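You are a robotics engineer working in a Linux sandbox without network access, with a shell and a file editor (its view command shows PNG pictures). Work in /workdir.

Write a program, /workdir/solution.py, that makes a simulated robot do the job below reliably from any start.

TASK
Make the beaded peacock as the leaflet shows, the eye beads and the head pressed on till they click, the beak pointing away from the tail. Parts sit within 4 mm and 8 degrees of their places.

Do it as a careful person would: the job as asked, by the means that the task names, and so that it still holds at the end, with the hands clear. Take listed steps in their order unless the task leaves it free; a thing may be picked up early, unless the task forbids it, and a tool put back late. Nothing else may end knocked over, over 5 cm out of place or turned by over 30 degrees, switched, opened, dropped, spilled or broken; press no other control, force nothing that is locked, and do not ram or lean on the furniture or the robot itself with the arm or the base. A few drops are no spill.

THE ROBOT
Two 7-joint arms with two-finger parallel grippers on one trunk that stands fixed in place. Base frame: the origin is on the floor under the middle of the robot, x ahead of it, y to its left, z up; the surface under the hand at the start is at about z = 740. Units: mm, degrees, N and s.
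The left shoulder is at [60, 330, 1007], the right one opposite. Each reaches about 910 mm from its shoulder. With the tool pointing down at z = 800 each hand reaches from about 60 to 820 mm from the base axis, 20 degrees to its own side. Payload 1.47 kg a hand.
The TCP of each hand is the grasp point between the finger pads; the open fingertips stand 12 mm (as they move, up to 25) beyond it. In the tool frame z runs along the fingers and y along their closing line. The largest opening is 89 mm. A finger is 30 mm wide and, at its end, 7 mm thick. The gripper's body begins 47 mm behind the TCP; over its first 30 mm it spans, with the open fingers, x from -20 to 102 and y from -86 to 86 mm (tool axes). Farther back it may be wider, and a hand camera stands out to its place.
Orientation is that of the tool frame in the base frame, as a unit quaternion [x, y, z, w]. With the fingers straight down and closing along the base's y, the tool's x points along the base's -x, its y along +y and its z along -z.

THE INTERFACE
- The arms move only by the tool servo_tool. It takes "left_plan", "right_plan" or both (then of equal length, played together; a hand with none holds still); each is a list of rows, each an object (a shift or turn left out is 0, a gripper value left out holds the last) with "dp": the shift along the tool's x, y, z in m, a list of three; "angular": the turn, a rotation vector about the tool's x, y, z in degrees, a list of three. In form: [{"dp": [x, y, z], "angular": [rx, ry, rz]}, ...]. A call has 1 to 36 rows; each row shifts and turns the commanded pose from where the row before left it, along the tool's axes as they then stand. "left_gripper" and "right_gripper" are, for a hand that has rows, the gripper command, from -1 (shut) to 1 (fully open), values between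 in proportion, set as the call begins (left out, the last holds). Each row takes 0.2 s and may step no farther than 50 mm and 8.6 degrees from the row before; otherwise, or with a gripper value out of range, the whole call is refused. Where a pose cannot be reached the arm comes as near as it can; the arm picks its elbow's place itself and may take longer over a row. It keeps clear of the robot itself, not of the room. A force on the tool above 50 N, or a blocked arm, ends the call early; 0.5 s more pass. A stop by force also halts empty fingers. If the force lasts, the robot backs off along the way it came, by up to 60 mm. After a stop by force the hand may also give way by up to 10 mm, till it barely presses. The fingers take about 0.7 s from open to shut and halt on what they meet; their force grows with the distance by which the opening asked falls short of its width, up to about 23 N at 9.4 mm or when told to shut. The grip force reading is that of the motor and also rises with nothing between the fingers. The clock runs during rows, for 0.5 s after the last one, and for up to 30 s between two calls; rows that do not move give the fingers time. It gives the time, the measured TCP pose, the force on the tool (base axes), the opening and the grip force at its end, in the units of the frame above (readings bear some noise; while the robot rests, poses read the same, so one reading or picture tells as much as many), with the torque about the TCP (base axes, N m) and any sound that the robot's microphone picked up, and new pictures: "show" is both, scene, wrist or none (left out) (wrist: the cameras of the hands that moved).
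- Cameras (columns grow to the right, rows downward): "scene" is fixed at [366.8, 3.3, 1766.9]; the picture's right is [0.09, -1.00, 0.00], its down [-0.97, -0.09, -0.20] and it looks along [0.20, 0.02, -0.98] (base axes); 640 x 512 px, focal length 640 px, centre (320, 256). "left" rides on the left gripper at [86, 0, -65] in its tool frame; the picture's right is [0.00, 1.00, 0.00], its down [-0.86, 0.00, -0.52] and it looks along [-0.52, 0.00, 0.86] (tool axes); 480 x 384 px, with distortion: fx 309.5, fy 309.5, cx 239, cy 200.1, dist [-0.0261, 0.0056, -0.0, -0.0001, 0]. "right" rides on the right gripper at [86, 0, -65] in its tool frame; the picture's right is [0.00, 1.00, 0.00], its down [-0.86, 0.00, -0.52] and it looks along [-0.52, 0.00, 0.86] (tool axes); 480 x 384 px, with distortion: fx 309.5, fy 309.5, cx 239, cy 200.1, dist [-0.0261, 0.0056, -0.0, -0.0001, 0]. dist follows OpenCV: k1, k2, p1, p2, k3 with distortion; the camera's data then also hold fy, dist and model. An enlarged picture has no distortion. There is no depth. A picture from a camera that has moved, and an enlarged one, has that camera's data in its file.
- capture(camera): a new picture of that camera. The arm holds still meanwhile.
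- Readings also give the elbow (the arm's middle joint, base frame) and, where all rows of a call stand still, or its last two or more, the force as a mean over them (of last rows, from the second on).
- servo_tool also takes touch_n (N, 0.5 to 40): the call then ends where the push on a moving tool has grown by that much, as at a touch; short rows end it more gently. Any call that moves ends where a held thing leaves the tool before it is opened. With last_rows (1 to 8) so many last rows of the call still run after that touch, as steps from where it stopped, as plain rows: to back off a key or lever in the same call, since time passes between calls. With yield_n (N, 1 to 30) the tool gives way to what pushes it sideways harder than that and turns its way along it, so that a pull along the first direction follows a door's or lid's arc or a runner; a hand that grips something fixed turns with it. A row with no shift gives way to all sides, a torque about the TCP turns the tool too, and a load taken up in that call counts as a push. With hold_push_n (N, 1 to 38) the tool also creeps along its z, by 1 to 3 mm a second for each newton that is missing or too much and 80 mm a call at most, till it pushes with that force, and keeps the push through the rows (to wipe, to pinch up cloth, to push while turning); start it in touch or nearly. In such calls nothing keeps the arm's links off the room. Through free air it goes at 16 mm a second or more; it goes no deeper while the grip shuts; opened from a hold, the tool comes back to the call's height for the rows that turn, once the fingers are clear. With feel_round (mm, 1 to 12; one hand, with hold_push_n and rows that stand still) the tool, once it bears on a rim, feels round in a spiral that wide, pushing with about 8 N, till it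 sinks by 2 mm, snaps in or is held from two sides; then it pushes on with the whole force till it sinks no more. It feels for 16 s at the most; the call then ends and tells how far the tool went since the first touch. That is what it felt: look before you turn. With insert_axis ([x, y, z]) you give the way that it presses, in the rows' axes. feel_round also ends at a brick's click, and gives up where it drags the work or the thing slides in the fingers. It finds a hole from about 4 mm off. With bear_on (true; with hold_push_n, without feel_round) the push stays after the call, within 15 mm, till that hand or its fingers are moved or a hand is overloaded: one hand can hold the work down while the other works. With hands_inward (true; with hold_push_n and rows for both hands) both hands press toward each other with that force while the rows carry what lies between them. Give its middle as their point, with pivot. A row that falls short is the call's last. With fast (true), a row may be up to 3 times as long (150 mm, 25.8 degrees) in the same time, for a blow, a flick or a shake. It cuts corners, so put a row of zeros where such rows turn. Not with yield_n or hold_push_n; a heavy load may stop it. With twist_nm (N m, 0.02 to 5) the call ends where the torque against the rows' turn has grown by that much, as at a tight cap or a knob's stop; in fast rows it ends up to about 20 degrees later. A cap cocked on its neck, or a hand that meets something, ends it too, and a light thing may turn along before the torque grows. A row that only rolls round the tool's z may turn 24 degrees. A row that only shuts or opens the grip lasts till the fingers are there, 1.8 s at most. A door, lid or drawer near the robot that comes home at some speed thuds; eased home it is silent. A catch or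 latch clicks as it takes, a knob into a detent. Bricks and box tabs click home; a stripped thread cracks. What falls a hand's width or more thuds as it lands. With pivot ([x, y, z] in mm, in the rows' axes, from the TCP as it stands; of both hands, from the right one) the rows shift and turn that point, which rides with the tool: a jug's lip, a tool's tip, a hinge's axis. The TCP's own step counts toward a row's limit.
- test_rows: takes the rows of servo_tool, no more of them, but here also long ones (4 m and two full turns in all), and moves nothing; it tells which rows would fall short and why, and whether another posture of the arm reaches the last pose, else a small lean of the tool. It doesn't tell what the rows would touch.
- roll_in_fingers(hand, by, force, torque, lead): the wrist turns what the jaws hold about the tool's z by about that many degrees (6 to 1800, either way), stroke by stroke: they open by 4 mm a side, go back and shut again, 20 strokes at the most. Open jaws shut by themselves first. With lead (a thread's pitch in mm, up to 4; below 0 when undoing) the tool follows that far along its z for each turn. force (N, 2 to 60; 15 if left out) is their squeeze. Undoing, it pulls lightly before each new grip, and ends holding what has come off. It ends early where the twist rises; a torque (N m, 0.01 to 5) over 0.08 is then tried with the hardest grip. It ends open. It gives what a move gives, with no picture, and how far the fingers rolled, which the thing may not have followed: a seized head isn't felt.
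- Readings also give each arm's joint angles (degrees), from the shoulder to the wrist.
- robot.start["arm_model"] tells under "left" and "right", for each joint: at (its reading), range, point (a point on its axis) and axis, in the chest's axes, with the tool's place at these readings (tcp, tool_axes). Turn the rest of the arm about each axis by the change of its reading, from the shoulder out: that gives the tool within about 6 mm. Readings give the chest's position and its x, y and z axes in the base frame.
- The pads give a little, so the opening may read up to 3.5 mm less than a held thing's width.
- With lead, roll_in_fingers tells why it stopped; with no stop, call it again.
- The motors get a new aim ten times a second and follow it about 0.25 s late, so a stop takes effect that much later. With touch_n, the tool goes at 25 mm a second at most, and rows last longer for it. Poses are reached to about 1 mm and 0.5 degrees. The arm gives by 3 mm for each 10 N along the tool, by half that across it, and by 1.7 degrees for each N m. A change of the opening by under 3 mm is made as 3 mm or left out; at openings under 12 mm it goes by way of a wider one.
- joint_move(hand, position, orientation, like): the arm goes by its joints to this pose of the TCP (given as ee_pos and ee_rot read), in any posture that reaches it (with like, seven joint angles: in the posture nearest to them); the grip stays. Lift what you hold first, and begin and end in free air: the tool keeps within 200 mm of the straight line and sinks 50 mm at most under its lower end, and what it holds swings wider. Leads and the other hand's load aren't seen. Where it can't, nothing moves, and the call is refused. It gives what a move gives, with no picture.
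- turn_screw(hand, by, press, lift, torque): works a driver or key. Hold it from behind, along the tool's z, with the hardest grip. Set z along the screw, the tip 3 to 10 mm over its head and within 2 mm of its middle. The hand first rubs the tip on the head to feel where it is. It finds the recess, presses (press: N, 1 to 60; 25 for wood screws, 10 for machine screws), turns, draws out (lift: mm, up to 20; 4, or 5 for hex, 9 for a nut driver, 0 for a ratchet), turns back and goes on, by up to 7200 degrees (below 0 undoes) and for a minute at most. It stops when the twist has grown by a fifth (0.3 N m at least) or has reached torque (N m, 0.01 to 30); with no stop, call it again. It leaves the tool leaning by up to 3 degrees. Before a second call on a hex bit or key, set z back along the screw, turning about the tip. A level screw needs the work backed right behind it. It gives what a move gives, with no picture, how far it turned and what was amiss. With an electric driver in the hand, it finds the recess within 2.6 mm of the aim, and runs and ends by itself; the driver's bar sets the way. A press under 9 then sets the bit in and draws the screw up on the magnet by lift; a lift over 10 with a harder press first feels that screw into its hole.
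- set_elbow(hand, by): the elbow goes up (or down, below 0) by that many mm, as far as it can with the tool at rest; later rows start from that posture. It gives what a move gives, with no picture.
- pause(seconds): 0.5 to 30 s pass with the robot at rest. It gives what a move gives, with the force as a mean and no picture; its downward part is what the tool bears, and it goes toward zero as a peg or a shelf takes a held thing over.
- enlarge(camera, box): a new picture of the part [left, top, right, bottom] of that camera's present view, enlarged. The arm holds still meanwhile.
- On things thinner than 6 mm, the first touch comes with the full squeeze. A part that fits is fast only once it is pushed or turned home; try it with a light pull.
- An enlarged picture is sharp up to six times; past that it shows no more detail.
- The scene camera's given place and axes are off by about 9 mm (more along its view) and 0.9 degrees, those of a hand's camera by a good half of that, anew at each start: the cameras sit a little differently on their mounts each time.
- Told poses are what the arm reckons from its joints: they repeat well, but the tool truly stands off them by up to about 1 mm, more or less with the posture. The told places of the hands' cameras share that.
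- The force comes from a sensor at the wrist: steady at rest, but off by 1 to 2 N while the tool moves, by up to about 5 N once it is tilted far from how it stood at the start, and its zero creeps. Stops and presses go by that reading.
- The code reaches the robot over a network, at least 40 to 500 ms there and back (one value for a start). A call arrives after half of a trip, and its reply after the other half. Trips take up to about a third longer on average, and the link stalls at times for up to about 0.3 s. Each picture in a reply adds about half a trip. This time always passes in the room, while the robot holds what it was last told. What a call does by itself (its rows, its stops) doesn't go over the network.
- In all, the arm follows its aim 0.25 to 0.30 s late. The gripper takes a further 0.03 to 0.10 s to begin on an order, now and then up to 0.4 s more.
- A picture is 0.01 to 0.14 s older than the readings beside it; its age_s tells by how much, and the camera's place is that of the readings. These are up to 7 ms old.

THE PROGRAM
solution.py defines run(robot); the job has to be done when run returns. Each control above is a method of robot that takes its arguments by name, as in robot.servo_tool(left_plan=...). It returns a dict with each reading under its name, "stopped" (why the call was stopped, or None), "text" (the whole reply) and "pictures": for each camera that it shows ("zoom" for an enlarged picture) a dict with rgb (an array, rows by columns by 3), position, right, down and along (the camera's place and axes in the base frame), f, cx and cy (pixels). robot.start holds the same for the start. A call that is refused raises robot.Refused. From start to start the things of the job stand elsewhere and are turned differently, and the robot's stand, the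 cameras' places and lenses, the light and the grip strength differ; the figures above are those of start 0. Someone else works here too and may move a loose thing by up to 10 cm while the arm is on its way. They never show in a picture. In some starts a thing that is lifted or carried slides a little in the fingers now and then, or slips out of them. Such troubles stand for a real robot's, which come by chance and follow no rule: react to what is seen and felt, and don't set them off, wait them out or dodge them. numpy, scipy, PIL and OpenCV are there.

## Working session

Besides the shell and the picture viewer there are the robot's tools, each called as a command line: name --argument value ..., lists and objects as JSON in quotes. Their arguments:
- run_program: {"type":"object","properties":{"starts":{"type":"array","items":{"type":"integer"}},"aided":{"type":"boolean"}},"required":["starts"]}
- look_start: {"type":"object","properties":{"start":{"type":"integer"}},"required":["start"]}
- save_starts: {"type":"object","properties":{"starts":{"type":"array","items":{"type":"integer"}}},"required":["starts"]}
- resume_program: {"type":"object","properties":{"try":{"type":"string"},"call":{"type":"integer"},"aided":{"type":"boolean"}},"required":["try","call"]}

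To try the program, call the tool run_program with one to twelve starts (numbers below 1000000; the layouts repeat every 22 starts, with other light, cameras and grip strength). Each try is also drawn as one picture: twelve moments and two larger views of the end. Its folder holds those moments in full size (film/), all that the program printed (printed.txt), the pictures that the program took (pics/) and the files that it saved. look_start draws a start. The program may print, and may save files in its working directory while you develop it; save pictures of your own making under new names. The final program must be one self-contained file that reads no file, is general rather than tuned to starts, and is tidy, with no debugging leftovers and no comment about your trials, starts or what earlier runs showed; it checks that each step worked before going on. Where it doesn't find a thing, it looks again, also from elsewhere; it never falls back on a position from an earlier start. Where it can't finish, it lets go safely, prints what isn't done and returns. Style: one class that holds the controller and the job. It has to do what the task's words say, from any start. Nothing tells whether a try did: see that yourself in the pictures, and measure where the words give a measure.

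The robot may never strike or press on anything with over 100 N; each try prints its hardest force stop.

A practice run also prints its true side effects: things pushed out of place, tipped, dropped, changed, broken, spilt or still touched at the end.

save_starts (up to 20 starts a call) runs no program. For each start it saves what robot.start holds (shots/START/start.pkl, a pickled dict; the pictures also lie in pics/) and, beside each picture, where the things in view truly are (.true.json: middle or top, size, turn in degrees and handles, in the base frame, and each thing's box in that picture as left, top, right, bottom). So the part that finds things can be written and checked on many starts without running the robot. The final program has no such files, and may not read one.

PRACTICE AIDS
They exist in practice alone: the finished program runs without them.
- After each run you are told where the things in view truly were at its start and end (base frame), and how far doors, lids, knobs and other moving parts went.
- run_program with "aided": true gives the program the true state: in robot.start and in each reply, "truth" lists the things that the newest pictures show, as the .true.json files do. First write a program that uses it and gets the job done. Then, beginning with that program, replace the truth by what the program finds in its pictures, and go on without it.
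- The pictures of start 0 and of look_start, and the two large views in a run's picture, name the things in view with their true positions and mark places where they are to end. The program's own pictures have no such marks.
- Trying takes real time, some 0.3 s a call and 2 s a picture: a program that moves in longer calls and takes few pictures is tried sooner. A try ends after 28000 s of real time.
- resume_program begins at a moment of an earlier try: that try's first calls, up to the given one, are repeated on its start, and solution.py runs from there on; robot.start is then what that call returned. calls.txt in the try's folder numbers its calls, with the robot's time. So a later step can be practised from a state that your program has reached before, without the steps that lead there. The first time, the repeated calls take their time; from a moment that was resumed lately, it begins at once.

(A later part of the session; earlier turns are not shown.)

```bash
cd /workdir && cat src/d_plan.py src/e_move.py
```

```text
    # ---------------------------------------------------------------- planning

    def holding_costs(self, hand, world, grasps, p, R, way, among=True):
        """For each grasp, the cost of bringing a part along `way` to or from (p, R), and the joint angles
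        at the far end of that way."""
        at, axes = p + grasps.p @ R.T, R @ grasps.R
        cost, angles = np.full(len(at), np.inf), np.zeros((len(at), 7))
        index = np.flatnonzero((axes[:, 2, 2] < 0.1) & among)
        gap = self.path_clearance(world, at[index], axes[index], grasps.opening[index],
                                  np.linspace(0 * way, way, int(length(way) / 18) + 2))
        index, gap = index[gap > 1], gap[gap > 1]
        gap = np.minimum(gap, self.path_clearance(world, at[index], axes[index], grasps.opening[index],
                                                  [-d * axes[index, :, 2] for d in (18, 40)]))
        index, gap = index[gap > 1], gap[gap > 1]
        if not len(index):
            return cost, angles
        _, first, alike = np.unique(axes[index].round(3).reshape(-1, 9) + 0.0, True, True, axis=0)
        seeds = self.inverse(hand, at[index[first]] + way, axes[index[first]])[0]
        far, far_strain = self.inverse(hand, at[index] + way, axes[index], seeds[alike.ravel()])
        near, near_strain = self.inverse(hand, at[index], axes[index], far)
        parked = self.arms[OTHER[hand]].home
        parked = np.vstack([self.arm_balls(OTHER[hand], parked.q[None])[0], placed(HAND_BALLS, parked.p, parked.R)])
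        world = Record(balls=np.vstack([world.balls, parked + [0, 0, 0, 30]]), boxes=world.boxes)
        arm_gap = np.minimum(*(self.ball_clearance(world, self.arm_balls(hand, q)) for q in (far, near)))
        cost[index] = (np.maximum(far_strain, near_strain) + 3 * np.maximum(0, 1 - (gap - 1) / 5) ** 2
                       + (30 - gap) / 40 + np.maximum(0, angle(axes[index, :, 2], -Z) / 30 - 2)
                       + np.where((arm_gap > 0) & (abs(far - near).max(1) < 50), 0, np.inf))
        for bad_hand, bad_p, bad_R in self.bad_poses:
            if bad_hand == hand:
                apart = length(turn_vector(axes[index] @ bad_R.T)) / 30 + length(at[index] - bad_p) / 60
                cost[index] += 4 * np.exp(-apart ** 2)
        angles[index] = far
        return cost, angles

    @staticmethod
    def lift_of(part):
        """The way that a part comes free: along its axis if it may be on a peg or a wire."""
        return LIFT * (part.R[:, 2] if part.R[2, 2] > 0.6 else Z)

    def picking_costs(self, hand, part, among=True):
        grasps = self.grasps[part.kind]
        cost, angles = self.holding_costs(hand, self.obstacles(), grasps, part.p, part.R, self.lift_of(part), among)
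        return cost + grasps.cost, angles

    def placing_costs(self, hand, part, site, among=True):
        """For each grasp, the cost of the best way to put the part at the site with it."""
        grasps = self.grasps[part.kind]
        cost = self.holding_costs(hand, self.obstacles([part]), grasps, site.p, site.R, site.way, among)[0]
        best = np.full(grasps.family[-1] + 1, np.inf)
        np.minimum.at(best, grasps.family, cost)
        return best[grasps.family]

    def part_at(self, kind, slot):
        return next((part for part in self.parts if part.state == "set" and (part.kind, part.slot) == (kind, slot)), None)

    def site(self, kind, slot, spin=0.0):
        """Where a part belongs: its pose, the way that it comes from, and the thing that takes it.

        With a spin, it is where the head perches on the post, turned by so much and not pressed home."""
        host, (seat, slide, limit) = self.plinth, SEATS[kind]
        if slot is None:
            base, axis = host.p + host.R @ POST, host.R[:, 2]
        elif kind == "quill":
            base, axis = host.p + host.R @ HUB, host.R @ turn(Y, float(HOLE_ANGLES[slot])) @ Z
        else:
            host = self.part_at("quill", slot)
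            base, axis = host.p, host.R[:, 2]
        if spin:
            seat, slide, limit = seat + PERCH, slide - PERCH, 3
        return Record(p=base + seat * axis, R=frame(axis, -self.plinth.R[:, 1]) @ turn(Z, spin), spin=spin,
                      way=(slide + HOVER) * axis, mouth=base + (seat + slide + FOOT[kind]) * axis, host=host,
                      slide=slide, limit=limit, clicks=kind in CLICKING and not spin)

    def rest_sites(self, part):
        """Ways to set a part down on a free spot of the table that both hands reach, upright ones first."""
        spots = np.array([(x, y, TABLE + 20) for x in range(380, 621, 20) for y in range(-260, 261, 20)], float)
        world = self.obstacles([part])
        room = (length(spots[:, None, :2] - world.balls[:, :2]) - world.balls[:, 3]).min(1)
        room = np.where(floor_under(spots, world.boxes) > 0, 0, np.minimum(room, 90))
        spot = spots[np.argmax(room - length(spots - [450, 0, TABLE]) / 8)] - 20 * Z
        lying = part.R if abs(part.R[2, 2]) < 0.3 else rest_turns(part.kind)[-1]
        turns = [*turn(Z, np.arange(0, {"quill": 0, "head": 360}.get(part.kind, 1), 90.0)),
                 *turn(Z, np.arange(0, 360, 45.0)) @ lying]
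        cloud = np.vstack(pieces_of(part.kind))
        return [Record(p=spot - (cloud @ R[2]).min() * Z, R=R, way=30 * Z, spin=0.0) for R in turns]

    def plan(self, kind, slot):
        """The best way on toward a step: a part, a hand, a grasp, and a place to rest the part if it needs
        a new grip. Gives None if there is no way."""
        site, loose = self.site(kind, slot), [part for part in self.parts if (part.kind, part.state) == (kind, "loose")]
        pairs = sorted(((part, hand) for part in loose for hand in HANDS),
                       key=lambda pair: length(pair[0].p - self.arms[pair[1]].points[0]))
        placing, picks, plans = {}, [], [Record(cost=np.inf)]

        def offer(pick, onward, rest=None):
            i = np.argmin(pick.costs + onward)
            plans.append(Record(cost=pick.costs[i] + onward[i], part=pick.part, hand=pick.hand, grasp=i,
                                q=pick.angles[i], rest=rest))
            plans.sort(key=lambda plan: plan.cost)

        for part, hand in pairs:
            if hand not in placing:
                placing[hand] = self.placing_costs(hand, part, site)
            costs, angles = self.picking_costs(hand, part)
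            picks.append(Record(part=part, hand=hand, costs=costs, angles=angles))
            offer(picks[-1], placing[hand])
            if plans[0].cost < 2.5:
                break
        easiest = min(picks, key=lambda pick: pick.costs.min() + (np.inf if pick.part.rests > 4 else 0))
        if plans[0].cost > easiest.costs.min() + 6 and easiest.part.rests <= 4:
            rests = self.rest_sites(easiest.part)
            if kind == "head":
                rests += [self.site(kind, slot, spin) for spin in np.r_[-150:-20:15, 30:190:15].astype(float)]
            picks = [pick for pick in picks if pick.part is easiest.part]
            for rest, onward in zip(rests, self.regrip_costs(picks, rests, placing)):
                for pick in picks:
                    offer(pick, onward[HANDS.index(pick.hand)], rest)
        return plans[0] if np.isfinite(plans[0].cost) else None

    def regrip_costs(self, picks, rests, placing):
        """By rest, hand and grasp: the cost of resting a part there and of bringing it on to its place,
        with further rests if need be. `placing` holds each hand's costs of going there at once."""
        part, grasps = picks[0].part, self.grasps[picks[0].part.kind]
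        possible = np.isfinite([pick.costs for pick in picks]).any(0)
        among = np.isin(grasps.family, grasps.family[possible]) | (grasps.cost < 0.5)
        pose, putting, taking = (part.p, part.R), [], []
        for rest in rests:
            part.p, part.R = rest.p, rest.R
            putting.append([self.placing_costs(hand, part, rest, among) for hand in HANDS])
            taking.append([self.picking_costs(hand, part, (grasps.cost < 0.5) | (rest.R[2, 2] < 0.5))[0] for hand in HANDS])
        part.p, part.R = pose
        onward = direct = np.array([placing[hand] for hand in HANDS])
        for _ in range(3):
            costs = np.array(putting) + 3 + (np.array(taking) + onward).min((1, 2), keepdims=True)
            onward = np.minimum(direct, costs.min(0))
        return costs

    def plan_combing(self, part):
        """A way to draw a hemmed-in part into the open between the open fingers, which stay above what hems
        it in. Gives None if there is no way."""
        radius, others = FILLING[part.kind][:, 3].max(), self.obstacles([part])
        opening, balls = 2 * radius + 8, placed(FILLING[part.kind], part.p, part.R)
        spots = np.array([along * part.R[:, 2] + (share * radius + fingertip(opening)) * Z
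                          for along in (-14, -7, 0, 7) for share in (0.2, 0.4, 0.6)])
        plans = []
        for R in turn(Z, np.arange(0, 360, 15.0)) @ frame(-Z):
            combs = Record(p=spots, R=np.tile(R, (len(spots), 1, 1)), opening=np.full(len(spots), opening))
            for draw in (COMB * R[:, 1], -COMB * R[:, 1]):
                path = np.linspace(0 * draw, draw, 6)
                room = (length((balls[:, :3] + path[:, None])[..., None, :] - others.balls[:, :3])
                        - balls[:, 3:] - others.balls[:, 3]).min((1, 2))
                if room[1:].min() < min(room[0], 2) - 0.5:
                    continue
                gap = self.path_clearance(others, part.p + spots, combs.R, combs.opening, path)
                for hand in HANDS if gap.max() > 1 else ():
                    cost, angles = self.holding_costs(hand, self.obstacles(), combs, part.p, np.eye(3), LIFT * Z)
                    cost += np.where(gap > 1, (spots[:, 2] - spots[0, 2] - min(room[-1], 20)) / 3, np.inf)
                    i = np.argmin(cost)
                    plans.append(Record(cost=cost[i], part=part, hand=hand, p=part.p + spots[i], R=R, q=angles[i],
                                        opening=opening, draw=draw))
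        return min((plan for plan in plans if np.isfinite(plan.cost)), key=lambda plan: plan.cost, default=None)

    # ---------------------------------------------------------------- motion

    def pose(self, hand):
        return np.array(self.now[hand + "_ee_pos"], float), Rotation.from_quat(self.now[hand + "_ee_rot"]).as_matrix()

    def joints(self, hand):
        return np.array(self.now[hand + "_joint angles"], float)

    def opening(self, hand):
        return self.now[hand + "_opening"]

    def force(self, hand):
        return np.array(self.now[hand + "_wrist_force"], float)

    def note(self, hand, reply, p, R):
        """Takes in a reply. Rows count from the commanded pose, which a stop or a shortfall resets."""
        self.now = reply
        self.heard += str(reply.get("heard") or "")
        at, axes = self.pose(hand)
        slack = 2.5 + 0.4 * length(self.force(hand))
        kept = not reply["stopped"] and length(at - p) < slack and length(turn_vector(axes @ R.T)) < slack / 2
        self.aim[hand] = (p, R) if kept else (at, axes)
        return kept

    def follow(self, hand, points, turns, opening=None, **options):
        """Moves the tool through a row of poses; tells whether it got to the last."""
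        start, axes = self.aim[hand]
        before = np.vstack([axes[None], turns[:-1]]).transpose(0, 2, 1)
        shifts, swings = apply(before, np.diff(points, axis=0, prepend=[start])) / 1000, turn_vector(before @ turns)
        options[hand + "_plan"] = [{"dp": dp.tolist(), "angular": swing.tolist()} for dp, swing in zip(shifts, swings)]
        if opening is not None:
            options[hand + "_gripper"] = float(np.clip(opening / 44.5 - 1, -1, 1))
        try:
            return self.note(hand, self.robot.servo_tool(**options), points[-1], turns[-1])
        except self.robot.Refused:
            return False

    def glide(self, hand, p, R=None, step=40.0, **options):
        """Moves the tool in a straight line, by about `step` a row."""
        start, axes = self.aim[hand]
        swing = turn_vector(axes.T @ (axes if R is None else R))
        count = int(np.clip(np.ceil(max(length(p - start) / step, length(swing) / 7)), 1, 36))
        shares = np.arange(1, count + 1)[:, None] / count
        return self.follow(hand, start + shares * (p - start), axes @ turn(shares * swing), **options)

    def shift(self, hand, by, **options):
        return self.glide(hand, self.aim[hand][0] + by, **options)

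    def steer(self, hand, p, R, **options):
        """Glides so that the measured pose, not the commanded one, ends at (p, R)."""
        (at, axes), (aim, aim_axes) = self.pose(hand), self.aim[hand]
        return self.glide(hand, aim + p - at, R @ axes.T @ aim_axes, **options)

    def set_opening(self, hand, opening):
        """Opens or shuts the fingers and waits till they stand."""
        for _ in range(4):
            before = self.opening(hand)
            self.follow(hand, *(np.array([value] * 4) for value in self.aim[hand]), opening=opening)
            if (abs(self.opening(hand) - opening) < 2 or abs(self.opening(hand) - before) < 1
                    or self.now[hand + "_gripper_force"] > 15):
                break

    def surroundings(self, hand):
        """The obstacles for a moving arm, the other arm and its load among them."""
        world, other = self.obstacles(), OTHER[hand]
        balls = [world.balls, self.arm_balls(other, self.joints(other)[None])[0], placed(HAND_BALLS, *self.pose(other))]
        if self.held[other]:
            balls.append(placed(FILLING[self.held[other].kind], *self.carried(other)))
        world.balls = np.vstack(balls)
        return world

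    def carried(self, hand):
        """The pose of the part in a hand."""
        (p, R), (offset, axes) = self.pose(hand), self.held[hand].grip
        return p + R @ offset, R @ axes

    def freedom(self, hand, world, q, p, R):
        """The least gap between the world and the arm, its gripper and its load, along a path."""
        gap = np.minimum(self.clearance(world, p, R, self.opening(hand)),
                         self.ball_clearance(world, self.arm_balls(hand, q)) + 15)
        load = self.held[hand]
        if load:
            gap = np.minimum(gap, self.ball_clearance(world, placed(placed(FILLING[load.kind], *load.grip), p, R)))
        return gap

    def exits(self, hand, world, q, p, R):
        """Points in the open that the tool reaches from p in a free, straight line."""
        inward = unit((self.arms[hand].points[0] - p) * [1, 1, 0])
        ways = [Z, -R[:, 2], unit(Z + 0.7 * inward), unit(Z - R[:, 2])]
        if self.held[hand]:
            ways.append(R @ self.held[hand].grip[1][:, 2])
        distances = np.r_[0:40:8, 40:200:20]
        found = {}
        for way in ways:
            points, axes = p + np.outer(distances, way), np.tile(R, (len(distances), 1, 1))
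            angles, strain = self.inverse(hand, points, axes, q)
            gap = self.freedom(hand, world, angles, points, axes)
            free = np.cumprod((gap > min(gap[0] - 0.5, 4)) & (np.isfinite(strain) | (distances == 0)))
            clear = np.flatnonzero(free & (gap > OPEN_AIR))
            for i in clear[[0, len(clear) // 3, -1]] if len(clear) else []:
                found[tuple(points[i].round())] = Record(distance=distances[i], p=points[i], q=angles[i])
        return list(found.values())

    def swing_is_free(self, hand, world, start, end):
        """Whether the straight way between two postures stays in the open, or at least makes for it."""
        q = np.linspace(start, end, int(abs(end - start).max() / 3) + 8)
        p, R = self.forward(hand, q)[:2]
        gap = self.freedom(hand, world, q, p, R)
        return (gap > np.minimum(OPEN_AIR - 6, gap[0] - 1 + 0.2 * length(p - p[0]))).all()

    def detours(self, hand, start, end):
        """Postures to go by on the way between two others: home, and places above and short of the straight way."""
        q = start + np.repeat([0.5, 0.25, 0.75, 0, 1], 6)[:, None] * (end - start)
        p, R = self.forward(hand, q)[:2]
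        inward = unit((self.arms[hand].points[0] - p) * [1, 1, 0])
        up, back = np.tile([(70, 0), (70, 80), (0, 120), (150, 0), (150, 120), (80, 200)], (5, 1)).T[..., None]
        q, strain = self.inverse(hand, p + up * Z + back * inward, R, q)
        return [*q[np.isfinite(strain)], self.arms[hand].home.q]

    def swing(self, hand, q):
        """Goes straight by the joints to a posture, in stages so short that the arm keeps to that way."""
        start = self.joints(hand)
        stages = np.linspace(start, q, int(abs(q - start).max() / 70) + 2)
        for last, stage in zip(stages, stages[1:]):
            p, R = self.forward(hand, np.linspace(last, stage, 37)[1:])[:2]
            try:
                reply = self.robot.joint_move(hand=hand, position=p[-1].tolist(), like=stage.tolist(),
                                              orientation=Rotation.from_matrix(R[-1]).as_quat().tolist())
                there = self.note(hand, reply, p[-1], R[-1])
            except self.robot.Refused:
                there = self.follow(hand, p, R)
            if not there:
                return False
        return True

    def travel(self, hand, p, R, q):
        """Brings the tool to a pose: straight out into the open, across by the joints, and straight in."""
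        world, here = self.surroundings(hand), self.joints(hand)
        outs = self.exits(hand, world, here, *self.aim[hand]) or [Record(distance=0, q=here)]
        pairs = sorted(((out, into) for out in outs for into in self.exits(hand, world, q, p, R)),
                       key=lambda pair: pair[0].distance + pair[1].distance)
        routes = [(out, [], into) for out, into in pairs[:40]]
        routes += [(out, [via], into) for out, into in pairs[::max(1, len(pairs) // 3)]
                   for via in self.detours(hand, out.q, into.q)]
        for out, vias, into in routes:
            stops = [out.q, *vias, into.q]
            if all(self.swing_is_free(hand, world, a, b) for a, b in zip(stops, stops[1:])):
                return ((not out.distance or self.glide(hand, out.p))
                        and all(self.swing(hand, stop) for stop in stops[1:])
                        and (not into.distance or self.glide(hand, p, R, step=5, touch_n=8)))
        return False

    def go_home(self, hand):
        home = self.arms[hand].home
        return length(self.pose(hand)[0] - home.p) < 5 or self.travel(hand, home.p, home.R, home.q)

    def clear_hands(self, hands=HANDS):
        """Brings hands home. Where one is hemmed in, the other gives way, and then it feels its way up."""
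        for attempt in range(4):
            stuck = [hand for hand in hands if not self.go_home(hand)]
            if not stuck:
                return
            self.go_home(OTHER[stuck[0]])
            if attempt:
                self.shift(stuck[0], 30 * Z - 15 * self.pose(stuck[0])[1][:, 2], step=5, touch_n=6)

    # ---------------------------------------------------------------- placing the cameras

    def camera(self, hand, p, R):
        """The place and axes (right, down, along) of a hand's camera at a tool pose."""
        place, axes = self.mounts[hand]
        return p + R @ place, R @ axes

    def bring_camera(self, hand, target, distances, cost_of, slopes=(20, 35, 50, 65, 80), keep_clear=()):
        """Points the hand's camera at the target from the free place whose `cost_of` is least."""
        ways = np.array([turn(Z, float(a)) @ turn(Y, 90.0 - slope) @ Z for slope in slopes
                         for a in range(0, 360, 15 if slope < 60 else 30)])
        eyes = np.vstack([target + d * ways for d in distances])
        cost = cost_of(eyes) + np.where(length(eyes - self.arms[hand].points[0]) < 860, 0, np.inf)
        order = np.argsort(cost)[:np.isfinite(cost).sum()]
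        world, rolls = self.surroundings(hand), np.arange(0, 360, 45.0)
        world.balls = np.vstack([world.balls, *keep_clear])
        place, axes = self.mounts[hand]
        options = []
        for first in range(0, len(order), 60):
            batch = order[first:first + 60]
            if len(options) > 8 and cost[batch[0]] > min(option[0] for option in options) - 0.7:
                break
            R = (frame(target - eyes[batch], Y)[:, None] @ turn(Z, rolls) @ turn(X, -4.0) @ axes.T).reshape(-1, 3, 3)
            p, price = np.repeat(eyes[batch], len(rolls), 0) - R @ place, np.repeat(cost[batch], len(rolls))
            keep = (R[:, 2, 2] < 0.1) & (self.ball_clearance(world, placed(HAND_BALLS, p, R)) > 0)
            if keep.any():
                p, R, price = p[keep], R[keep], price[keep]
                q, strain = self.inverse(hand, p, R)
                price += strain + abs(q - self.joints(hand)).max(1) / 150
                free = np.isfinite(price) & (self.freedom(hand, world, q, p, R) > OPEN_AIR + 3)
                options += zip(price[free], p[free], R[free], q[free])
        options.sort(key=lambda option: option[0])
        return any(self.travel(hand, *option[1:]) for option in options[:18:3])
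```

```bash
cd /workdir && cat src/f_see.py; cat dev/hook.py dev/sum.sh
```

```text
    # ---------------------------------------------------------------- seeing

    def look(self, hand, target=None, size=None):
        """A view from a hand's camera: all of it, or enlarged to be `size` high about the target."""
        box = np.array([0, 0, 480, 384])
        if target is not None:
            eye, axes = self.camera(hand, *self.pose(hand))
            pixel, span = project(Record(eye=eye, axes=axes, f=310.0, centre=np.array([240, 196])), target)
            half = np.array([5, 4]) * int(np.clip(size / span / 8, 10, 48))
            middle = np.clip(pixel.round().astype(int), half, box[2:] - half)
            box = np.r_[middle - half, middle + half]
        picture = self.robot.enlarge(camera=hand, box=box.tolist())["pictures"]["zoom"]
        view = self.develop(hand, picture, {side: (*self.pose(side), self.opening(side)) for side in HANDS})
        for side in HANDS:
            for pixels in silhouette(view, self.held[side].kind, *self.carried(side)) if self.held[side] else []:
                paint(view.clear, pixels.mean(0) + 1.3 * (pixels - pixels.mean(0)), 0)
        return view

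    def develop(self, hand, picture, grippers):
        """Makes a view of a picture. A camera's first picture is mostly table, and sets its white balance."""
        image = cv2.GaussianBlur(picture["rgb"].astype(np.float32), (0, 0), 0.7)
        image /= self.greys.setdefault(hand, np.median(image[:250].reshape(-1, 3), 0))
        view = Record(hand=hand, tool=grippers[hand][:2], image=image, maps=colour_maps(image), f=picture["f"],
                      centre=np.array([picture["cx"], picture["cy"]]), clear=np.full(image.shape[:2], 255, np.uint8),
                      blocks=[block for gripper in grippers.values() for block in hand_blocks(*gripper)])
        view.eye, view.axes = self.camera(hand, *view.tool)
        for p, R, low, high in view.blocks:
            pixels, span = project(view, p + corners(low - 3, high + 3) @ R.T)
            if span.min() * view.f > 15:
                paint(view.clear, pixels, 0)
        return view

    @staticmethod
    def expect(thing, shift, twist, pivot=None, axes=np.eye(3)):
        """Sets how far a thing may be off its present pose: mm along the axes, and degrees about them."""
        spread = np.r_[np.broadcast_to(shift, 3), np.radians(np.broadcast_to(twist, 3))]
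        thing.prior = Record(p=thing.p, R=thing.R, pivot=thing.p if pivot is None else pivot, axes=axes, spread=spread)

    def fit(self, views, things, reaches, calibrate=False, without=()):
        """Moves things till their outlines lie on the edges in the views, searching within each reach in turn.

        Each view may shift a little, as the arm stands off its told pose; with `calibrate` the cameras' mounts
        move too. Each thing gets the counts of its outline's points that each view shows and that it confirms."""
        first_view, first_mount = 6 * len(things), 6 * len(things) + 3 * len(views)
        loose = np.tile([6, 6, 8, 0.012, 0.012, 0.012], 2) if calibrate else np.full(12, 1e-6)
        nudges = [0.5 if calibrate else 0.3 + length(view.eye - things[0].p) / 500 for view in views]
        spread = np.concatenate([thing.prior.spread for thing in things] + [np.repeat(nudges, 3), loose])
        state, mounts = np.zeros(len(spread)), dict(self.mounts)
        for i, thing in enumerate(things):
            prior, twist = thing.prior, thing.R @ thing.prior.R.T
            moved = thing.p - prior.pivot - twist @ (prior.p - prior.pivot)
            state[6 * i:6 * i + 6] = np.r_[moved @ prior.axes, np.radians(turn_vector(twist)) @ prior.axes]
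        for reach in reaches:
            world = self.obstacles([*things, *without])
            world.balls = np.vstack([world.balls[world.balls[:, 3] > 1]] + [
                placed(FILLING[thing.kind], thing.p, thing.R) for thing in things if thing.kind in FILLING])
            boxes = [box for box in world.boxes if box[3][2] < 50]
            blocks = []
            for k, view in enumerate(views):
                view.eye, view.axes = self.camera(view.hand, *view.tool)
                view.eye = view.eye + state[first_view + 3 * k:][:3]
                for i, thing in enumerate(things):
                    points, normals, offsets, noise, strength = self.edges_of(
                        view, thing, Record(balls=world.balls, boxes=boxes + view.blocks), reach)
                    J = np.zeros((len(points), len(state)))
                    lever = points - thing.prior.pivot - thing.prior.axes @ state[6 * i:][:3]
                    J[:, 6 * i:6 * i + 6] = np.c_[normals @ thing.prior.axes, np.cross(lever, normals) @ thing.prior.axes]
                    J[:, first_view + 3 * k:][:, :3] = -normals
                    J[:, first_mount + 6 * HANDS.index(view.hand):][:, :6] = -np.c_[
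                        normals @ view.axes, np.cross(points - view.eye, normals) @ view.axes]
                    blocks.append((J, offsets, noise, strength, np.full(len(points), i * len(views) + k)))
            J, offsets, noise, strength, owner = (np.concatenate(column) for column in zip(*blocks))
            error = np.zeros(len(J))
            for _ in range(6):
                weight = strength / (1 + (error / np.maximum(noise, reach / 6)) ** 2) ** 2 / (2 * noise) ** 2
                normal = J.T @ (weight[:, None] * J) + np.diag(spread ** -2)
                step = np.linalg.solve(normal, J.T @ (weight * offsets) - state / spread ** 2)
                error = offsets - J @ step
            state += step
            for i, thing in enumerate(things):
                prior, (shift, twist) = thing.prior, state[6 * i:6 * i + 6].reshape(2, 3) @ thing.prior.axes.T
                twist = turn(np.degrees(twist))
                thing.p, thing.R = prior.pivot + shift + twist @ (prior.p - prior.pivot), twist @ prior.R
            for hand, (shift, twist) in zip(HANDS, state[first_mount:].reshape(2, 2, 3)):
                place, axes = mounts[hand]
                self.mounts[hand] = place + axes @ shift, axes @ turn(np.degrees(twist))
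        agrees = (strength > 0) & (abs(error) < 2.5 * noise)
        shown, confirmed = (np.bincount(owner, w, len(things) * len(views)).reshape(len(things), -1) for w in (None, agrees))
        root = np.linalg.cholesky(np.linalg.inv(normal))
        for i, thing in enumerate(things):
            thing.shown, thing.confirmed, thing.spread = shown[i], confirmed[i], root[6 * i:6 * i + 6]
        for view in views:
            view.eye, view.axes = self.camera(view.hand, *view.tool)

    @staticmethod
    def edges_of(view, thing, world, reach):
        """The visible points of a thing's outline, with the way that each can be measured, and the offset,
        noise and strength of the edge found there."""
        points, normals, pieces = outline(view, thing)
        pixels, span = project(view, points)
        keep = in_picture(view, pixels, 5)
        if keep.any():
            keep[keep] = ~hidden(view.eye, points[keep], world)
        points, normals, pieces, pixels, span = (a[keep] for a in (points, normals, pieces, pixels, span))
        if not len(points):
            return points, points, span, span, span
        colours = np.array([piece.colour for piece in SHAPES[thing.kind]])[pieces]
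        offsets, strength = find_edges(view, pixels, normals, colours, max(reach / span.mean(), 1.5))
        ways = np.c_[normals, -(normals * (pixels - view.centre)).sum(1) / view.f] @ view.axes.T
        noise = np.hypot(0.35 * span, np.where(colours == "dark", 0.4, 0.15))
        return points, ways, offsets * span, noise, np.where(strength > 0.15, strength, 0)

    @staticmethod
    def agreement(thing, views=slice(None)):
        """The share of a fitted thing's visible outline that the views confirm."""
        return thing.confirmed[views].sum() / max(thing.shown[views].sum(), 12)

    @staticmethod
    def explain(views, thing):
        """Takes a thing's pixels out of the search for others."""
        for view in views:
            cover = np.zeros_like(view.free)
            for pixels in silhouette(view, thing.kind, thing.p, thing.R):
                paint(cover, pixels, 1)
            view.free[cover > 0] = 0
            view.seeds[cv2.dilate(cover, np.ones((5, 5), np.uint8)) > 0] = 0

    def begin_search(self, views):
        """Opens the views to a search, but for the grippers and the leaflet."""
        for view in views:
            view.free = view.clear.copy()
            if self.leaflet:
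                sheet = corners([0, -LEAFLET_HALF, 4], [0, LEAFLET_HALF, 150]) @ turn(Y, LEAFLET_LEAN).T
                pixels, span = project(view, self.leaflet.p + sheet @ self.leaflet.R.T)
                if span.min() * view.f > 15:
                    paint(view.free, pixels, 0)
            view.seeds = view.free * (view.axes[2, 2] < -0.6)

    def find_plinth(self, views):
        """The plinth's rough pose, by its gold hub and post, or None."""
        self.begin_search(views)
        for view in views:
            view.free[(view.maps["vivid"] > 110) & (view.maps["gold"] < 110)] = 0
        options = [(0, 0, None, None)]
        for _ in range(4):
            radius, view, pixel = deepest_spot(views, "gold")
            if radius < 4 or max(option[1] for option in options) > 0.5:
                break
            options.append(match(views, "plinth", view.eye, sight_line(view, pixel)))
            cv2.circle(view.seeds, pixel.astype(int), 40, 0, -1)
        _, share, p, R = max(options, key=lambda option: option[0])
        return Record(kind="plinth", p=p, R=R) if share > 0.15 else None

    def find_furniture(self, views):
        """Finds the leaflet by its pale foot, and the boards by their wooden rims."""
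        ends = np.array([[0, -LEAFLET_HALF + 10], [0, LEAFLET_HALF - 10]])
        p, R = find_flat(views, "pale", 1, [(*(ends + [x, 0]), 16, weight) for x, weight in ((9, 1), (-9, -1))],
                         (740, 930), (-250, 300))
        self.leaflet, self.boards = Record(p=p, R=R), []
        for kind, model in BOARDS.items():
            strokes = []
            for inset, width, weight in ((9, 6, -0.5), (1.5, 4, 1)):
                rim = corners(np.r_[inset - model.half, 0], np.r_[model.half - inset, 0])[[0, 2, 6, 4, 0], :2]
                strokes += [(a, b, width, weight) for a, b in zip(rim, rim[1:])]
            strokes += [(low[:2] + 13, high[:2] - 13, 26, 0.2) for low, high in model.blocks]
            p, R = find_flat(views, "wood", BOARD_HEIGHT, strokes, (420, 820), model.side)
            board = Record(kind=kind, p=p, R=R)
            self.expect(board, (5, 5, 0.1), (0.1, 0.1, 3))
            self.fit(views, [board], (4, 2, 1.5))
            self.boards.append(board)

    def find_parts(self, views):
        """Adds the loose parts that the views show and that are not yet known, thickest first."""
        self.begin_search(views)
        for thing in [self.plinth] + [part for part in self.parts if part.state != "held"]:
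            self.explain(views, thing)
        boxes = self.obstacles().boxes
        for _ in range(45):
            radius, view, pixel = deepest_spot(views, "vivid")
            if radius < 3.5 or not self.missing():
                return
            disc = np.zeros_like(view.seeds)
            cv2.circle(disc, pixel.astype(int), int(radius * view.f / (view.eye[2] - TABLE)) + 2, 1, -1)
            view.seeds[disc > 0] = 0
            shares = {name: view.maps[name][disc > 0].mean() for name in ("green", "teal", "blue")}
            colour = "green" if shares["green"] > 30 else max(shares, key=shares.get)
            options = [match(views, kind, view.eye, sight_line(view, pixel), boxes) + (kind,)
                       for kind in SEED_KINDS[colour] if 0.35 < radius / FILLING[kind][:, 3].max() < 2]
            if not options:
                continue
            _, share, p, R, kind = max(options, key=lambda option: option[0])
            if share > 0.2 and kind in self.missing():
                part = Record(kind=kind, p=p, R=R, state="loose", views=views, rests=0)
                if self.refine(part, views) > 0.4:
                    self.parts.append(part)
                    self.explain(views, part)

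    def missing(self):
        return [kind for kind, count in NEEDED.items() if sum(part.kind == kind for part in self.parts) < count]

    def refine(self, part, views):
        """Fits a resting part, an eye bead both ways round; gives the share of its outline that is confirmed."""
        standing, trials = part.R[2, 2] > 0.9, []
        for R in [part.R] + ([turn(Z, 180.0) @ part.R] if part.kind == "eye" and not standing else []):
            trial = Record(kind=part.kind, p=part.p, R=R)
            self.expect(trial, *(((3, 3, 0.7), (1.5, 1.5, 15)) if standing else ((3, 3, 1.2), 10)))
            self.fit(views, [trial], (3, 2, 1.5, 1.2), without=[part])
            trials.append(trial)
        vars(part).update(vars(max(trials, key=self.agreement)))
        return self.agreement(part)


import resource, pickle, time, traceback, os
np.set_printoptions(precision=1, suppress=True, linewidth=200)
cv2.setNumThreads(1)
RESUME = None
STOP_AT = None
class Dev:
    calls = 0; s = None; n = 0; truth = {}
    f = open('log.txt', 'w')
def log(*a): print('%4d %5.0f' % (Dev.calls, Dev.s.now['t'] if Dev.s else 0), *a, file=Dev.f, flush=True)
def r1(x): return np.round(x, 1).tolist()
class Spy:
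    def __init__(s, robot): s.r = robot; s.start = robot.start; s.Refused = robot.Refused
    def __getattr__(s, name):
        def call(**k):
            Dev.calls += 1
            try: r = getattr(s.r, name)(**k)
            except s.Refused as e:
                log('REFUSED', name, {a: r1(b) for a, b in k.items() if a in ('position', 'like')}, k.get('hand'), r1(Dev.s.joints(k['hand'])) if 'hand' in k else '', e); raise
            if r.get('stopped') and 'touch_n' not in k: log('STOPPED', name, r['stopped'])
            if r.get('heard'): log('HEARD', r['heard'])
            if Dev.trace and name == 'servo_tool':
                h = 'left' if 'left_plan' in k else 'right'
                Dev.trace(h, r, k)
            return r
        return call
Dev.trace = None
def overlay(s, v, things, centre, size=340):
    im = np.ascontiguousarray(np.clip(v.image * 130, 0, 255).astype(np.uint8)[..., ::-1])
    w = s.obstacles(things); w.balls = np.vstack([w.balls[w.balls[:, 3] > 1]] + [placed(FILLING[t.kind], t.p, t.R) for t in things if t.kind in FILLING]); w.boxes = [b for b in w.boxes if b[3][2] < 50] + v.blocks
    for t in things:
        P, ways, off, noise, st = s.edges_of(v, t, w, 1.2)
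        for a, o, n, q in zip(project(v, P)[0], off, noise, st):
            cv2.circle(im, tuple(np.round(a * 16).astype(int)), 10, (0, 255, 0) if q > 0 and abs(o) < 2.5 * n else (0, 255, 255) if q > 0 else (0, 0, 255), -1, cv2.LINE_AA, 4)
    return im
def dump(s, tag, views, things):
    Dev.n += 1
    ims = [cv2.resize(overlay(s, v, things, None), (480, 384), interpolation=cv2.INTER_AREA) for v in views[-4:]]
    if ims: cv2.imwrite('o%03d_%s.jpg' % (Dev.n, tag), np.hstack(ims), [1, 88]); return 'o%03d' % Dev.n
def wrap(name):
    def deco(f):
        old = getattr(Peacock, name)
        setattr(Peacock, name, lambda s, *a, **k: f(lambda: old(s, *a, **k), s, *a, **k))
    return deco
@wrap('fit')
def _(go, s, views, things, *a, **k): Dev.views, Dev.things = views, things; return go()
@wrap('survey')
def _(go, s):
    log('survey')
    try: go()
    finally: log('surveyed', s.plinth and (r1(s.plinth.p), r1(turn_vector(s.plinth.R)[2]), 'agree %.2f' % s.agreement(s.plinth)), 'missing', s.missing(), [(p.kind, *np.round(p.p).astype(int).tolist()) for p in s.parts if p.state == 'loose'])
@wrap('travel')
def _(go, s, hand, p, R, q):
    ok = go()
    if not ok: log('TRAVEL FAILED', hand, r1(p), 'at', r1(s.pose(hand)[0]), 'q', r1(s.joints(hand)), 'want', r1(q), s.now['stopped'])
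    return ok
@wrap('bring_camera')
def _(go, s, hand, *a, **k):
    ok = go()
    if not ok: log('NO CAMERA PLACE', hand)
    return ok
@wrap('plan')
def _(go, s, kind, slot):
    t = time.process_time(); p = go()
    if p:
        g = s.grasps[kind]; i = p.grasp
        log('== plan', kind, slot, p.hand, 'cost %.1f' % p.cost, r1(p.part.p), 'up %.2f' % p.part.R[2, 2], 'slant %.0f h %.0f w %.1f gc %.1f' % (angle(-g.R[i][:, 2], Z), g.height[i], g.width[i], g.cost[i]), p.rest and ('rest', r1(p.rest.p), p.rest.spin), 'cpu %.0f' % (time.process_time() - t))
    else: log('== no plan', kind, slot)
    return p
@wrap('check_part')
def _(go, s, hand, part):
    p0 = part.p; n = Dev.n
    try: go()
    finally: log('check', part.kind, 'moved', r1(part.p - p0), 'agree %.2f of %d' % (s.agreement(part, -1), part.shown[-1]), dump(s, 'check', part.views[-1:], [part]))
@wrap('take')
def _(go, s, plan):
    go(); log('took', 'opening %.1f of %.1f' % (s.opening(plan.hand), plan.part.width), 'grip', s.now[plan.hand + '_gripper_force'])
@wrap('sight_in')
def _(go, s, hand, slot):
    part = s.held[hand]; site = s.site(part.kind, slot, part.spin); g0 = part.grip; h0 = site.host.p; pl = s.plinth.p
    try: go()
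    finally: log('sight', 'grip', r1(part.grip[0] - g0[0]), r1(turn_vector(part.grip[1] @ g0[1].T)), 'host', r1(site.host.p - h0), 'plinth', r1(s.plinth.p - pl), 'doubt %.2f' % s.doubt(*Dev.things[:2], site), [(t.confirmed.astype(int).tolist(), t.shown.tolist()) for t in Dev.things], dump(s, 'sight', Dev.views, Dev.things))
@wrap('push_home')
def _(go, s, hand, site):
    p, R = s.seated_tool(hand, site); z = s.force(hand); rows = []
    Dev.trace = lambda h, r, k: rows.append('%s F%s' % (r1((np.array(r[h + '_ee_pos']) - p) @ site.R), r1((np.array(r[h + '_wrist_force']) - z) @ site.R)) + ('*' if r.get('heard') else ''))
    try: short = go(); log('push', short, 'opening', s.opening(hand)); return short
    finally: Dev.trace = None; log('   ', ' | '.join(rows[1:]).replace(', ', ' '))
@wrap('confirm')
def _(go, s, part, views):
    try: go()
    finally:
        site = s.site(part.kind, part.slot); log('confirm', r1((part.p - site.p) @ site.R), 'tilt %.1f' % angle(part.R[:, 2], site.R[:, 2]), 'roll %.0f' % angle(part.R[:, 0], site.R[:, 0]) * (part.kind == 'head'), part.confirmed.astype(int).tolist(), part.shown.tolist(), dump(s, 'confirm', views, [part]))
@wrap('advance')
def _(go, s, kind, slot):
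    if STOP_AT and kind == STOP_AT: raise KeyboardInterrupt
    if not any(s.held.values()) and s.up_to_date:
        st = {k: v for k, v in vars(s).items() if k not in ('robot', 'now', 'grasps')}
        st['parts'] = [Record(**{**vars(p), 'views': []}) for p in s.parts]
        pickle.dump(st, open('state%04d.pkl' % Dev.calls, 'wb'))
    try: go()
    except s.Setback as e: log('SETBACK', kind, slot, e); raise
def run(robot):
    if RESUME:
        st = pickle.load(open(RESUME, 'rb')); Dev.calls = int(RESUME[-8:-4])
        s = Peacock.__new__(Peacock); vars(s).update(st); s.robot, s.now = Spy(robot), robot.start; s.grasps = {kind: grasp_table(kind) for kind in PROFILES}
    else: s = Peacock(Spy(robot))
    Dev.s = s
    try: s.build()
    except KeyboardInterrupt: pass
    except Exception: log(traceback.format_exc()); print(traceback.format_exc()[-600:]); return
    s.finish(); log('end', 'cpu %.0f' % time.process_time(), 'MB', resource.getrusage(0).ru_maxrss // 1024, s.undone())
#!/bin/bash
# usage: sum.sh NNN
for d in /workdir/runs/$1_start*; do echo "## ${d##*/} refused $(grep -c REFUSED $d/log.txt) travel $(grep -c 'TRAVEL F' $d/log.txt) nocam $(grep -c 'NO CAM' $d/log.txt) $(tail -1 $d/log.txt | cut -c1-150)"
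grep -e SETBACK -e STOPPED -e Error -e 'no plan' -e "'rest'" -e 'HEARD [^s]' $d/log.txt | cut -c1-170 | head -${2:-12}
echo "   snaps $(grep -o '[0-9.]*\]\*' $d/log.txt | tr -d ']*' | tr '\n' ' ')"; done
```

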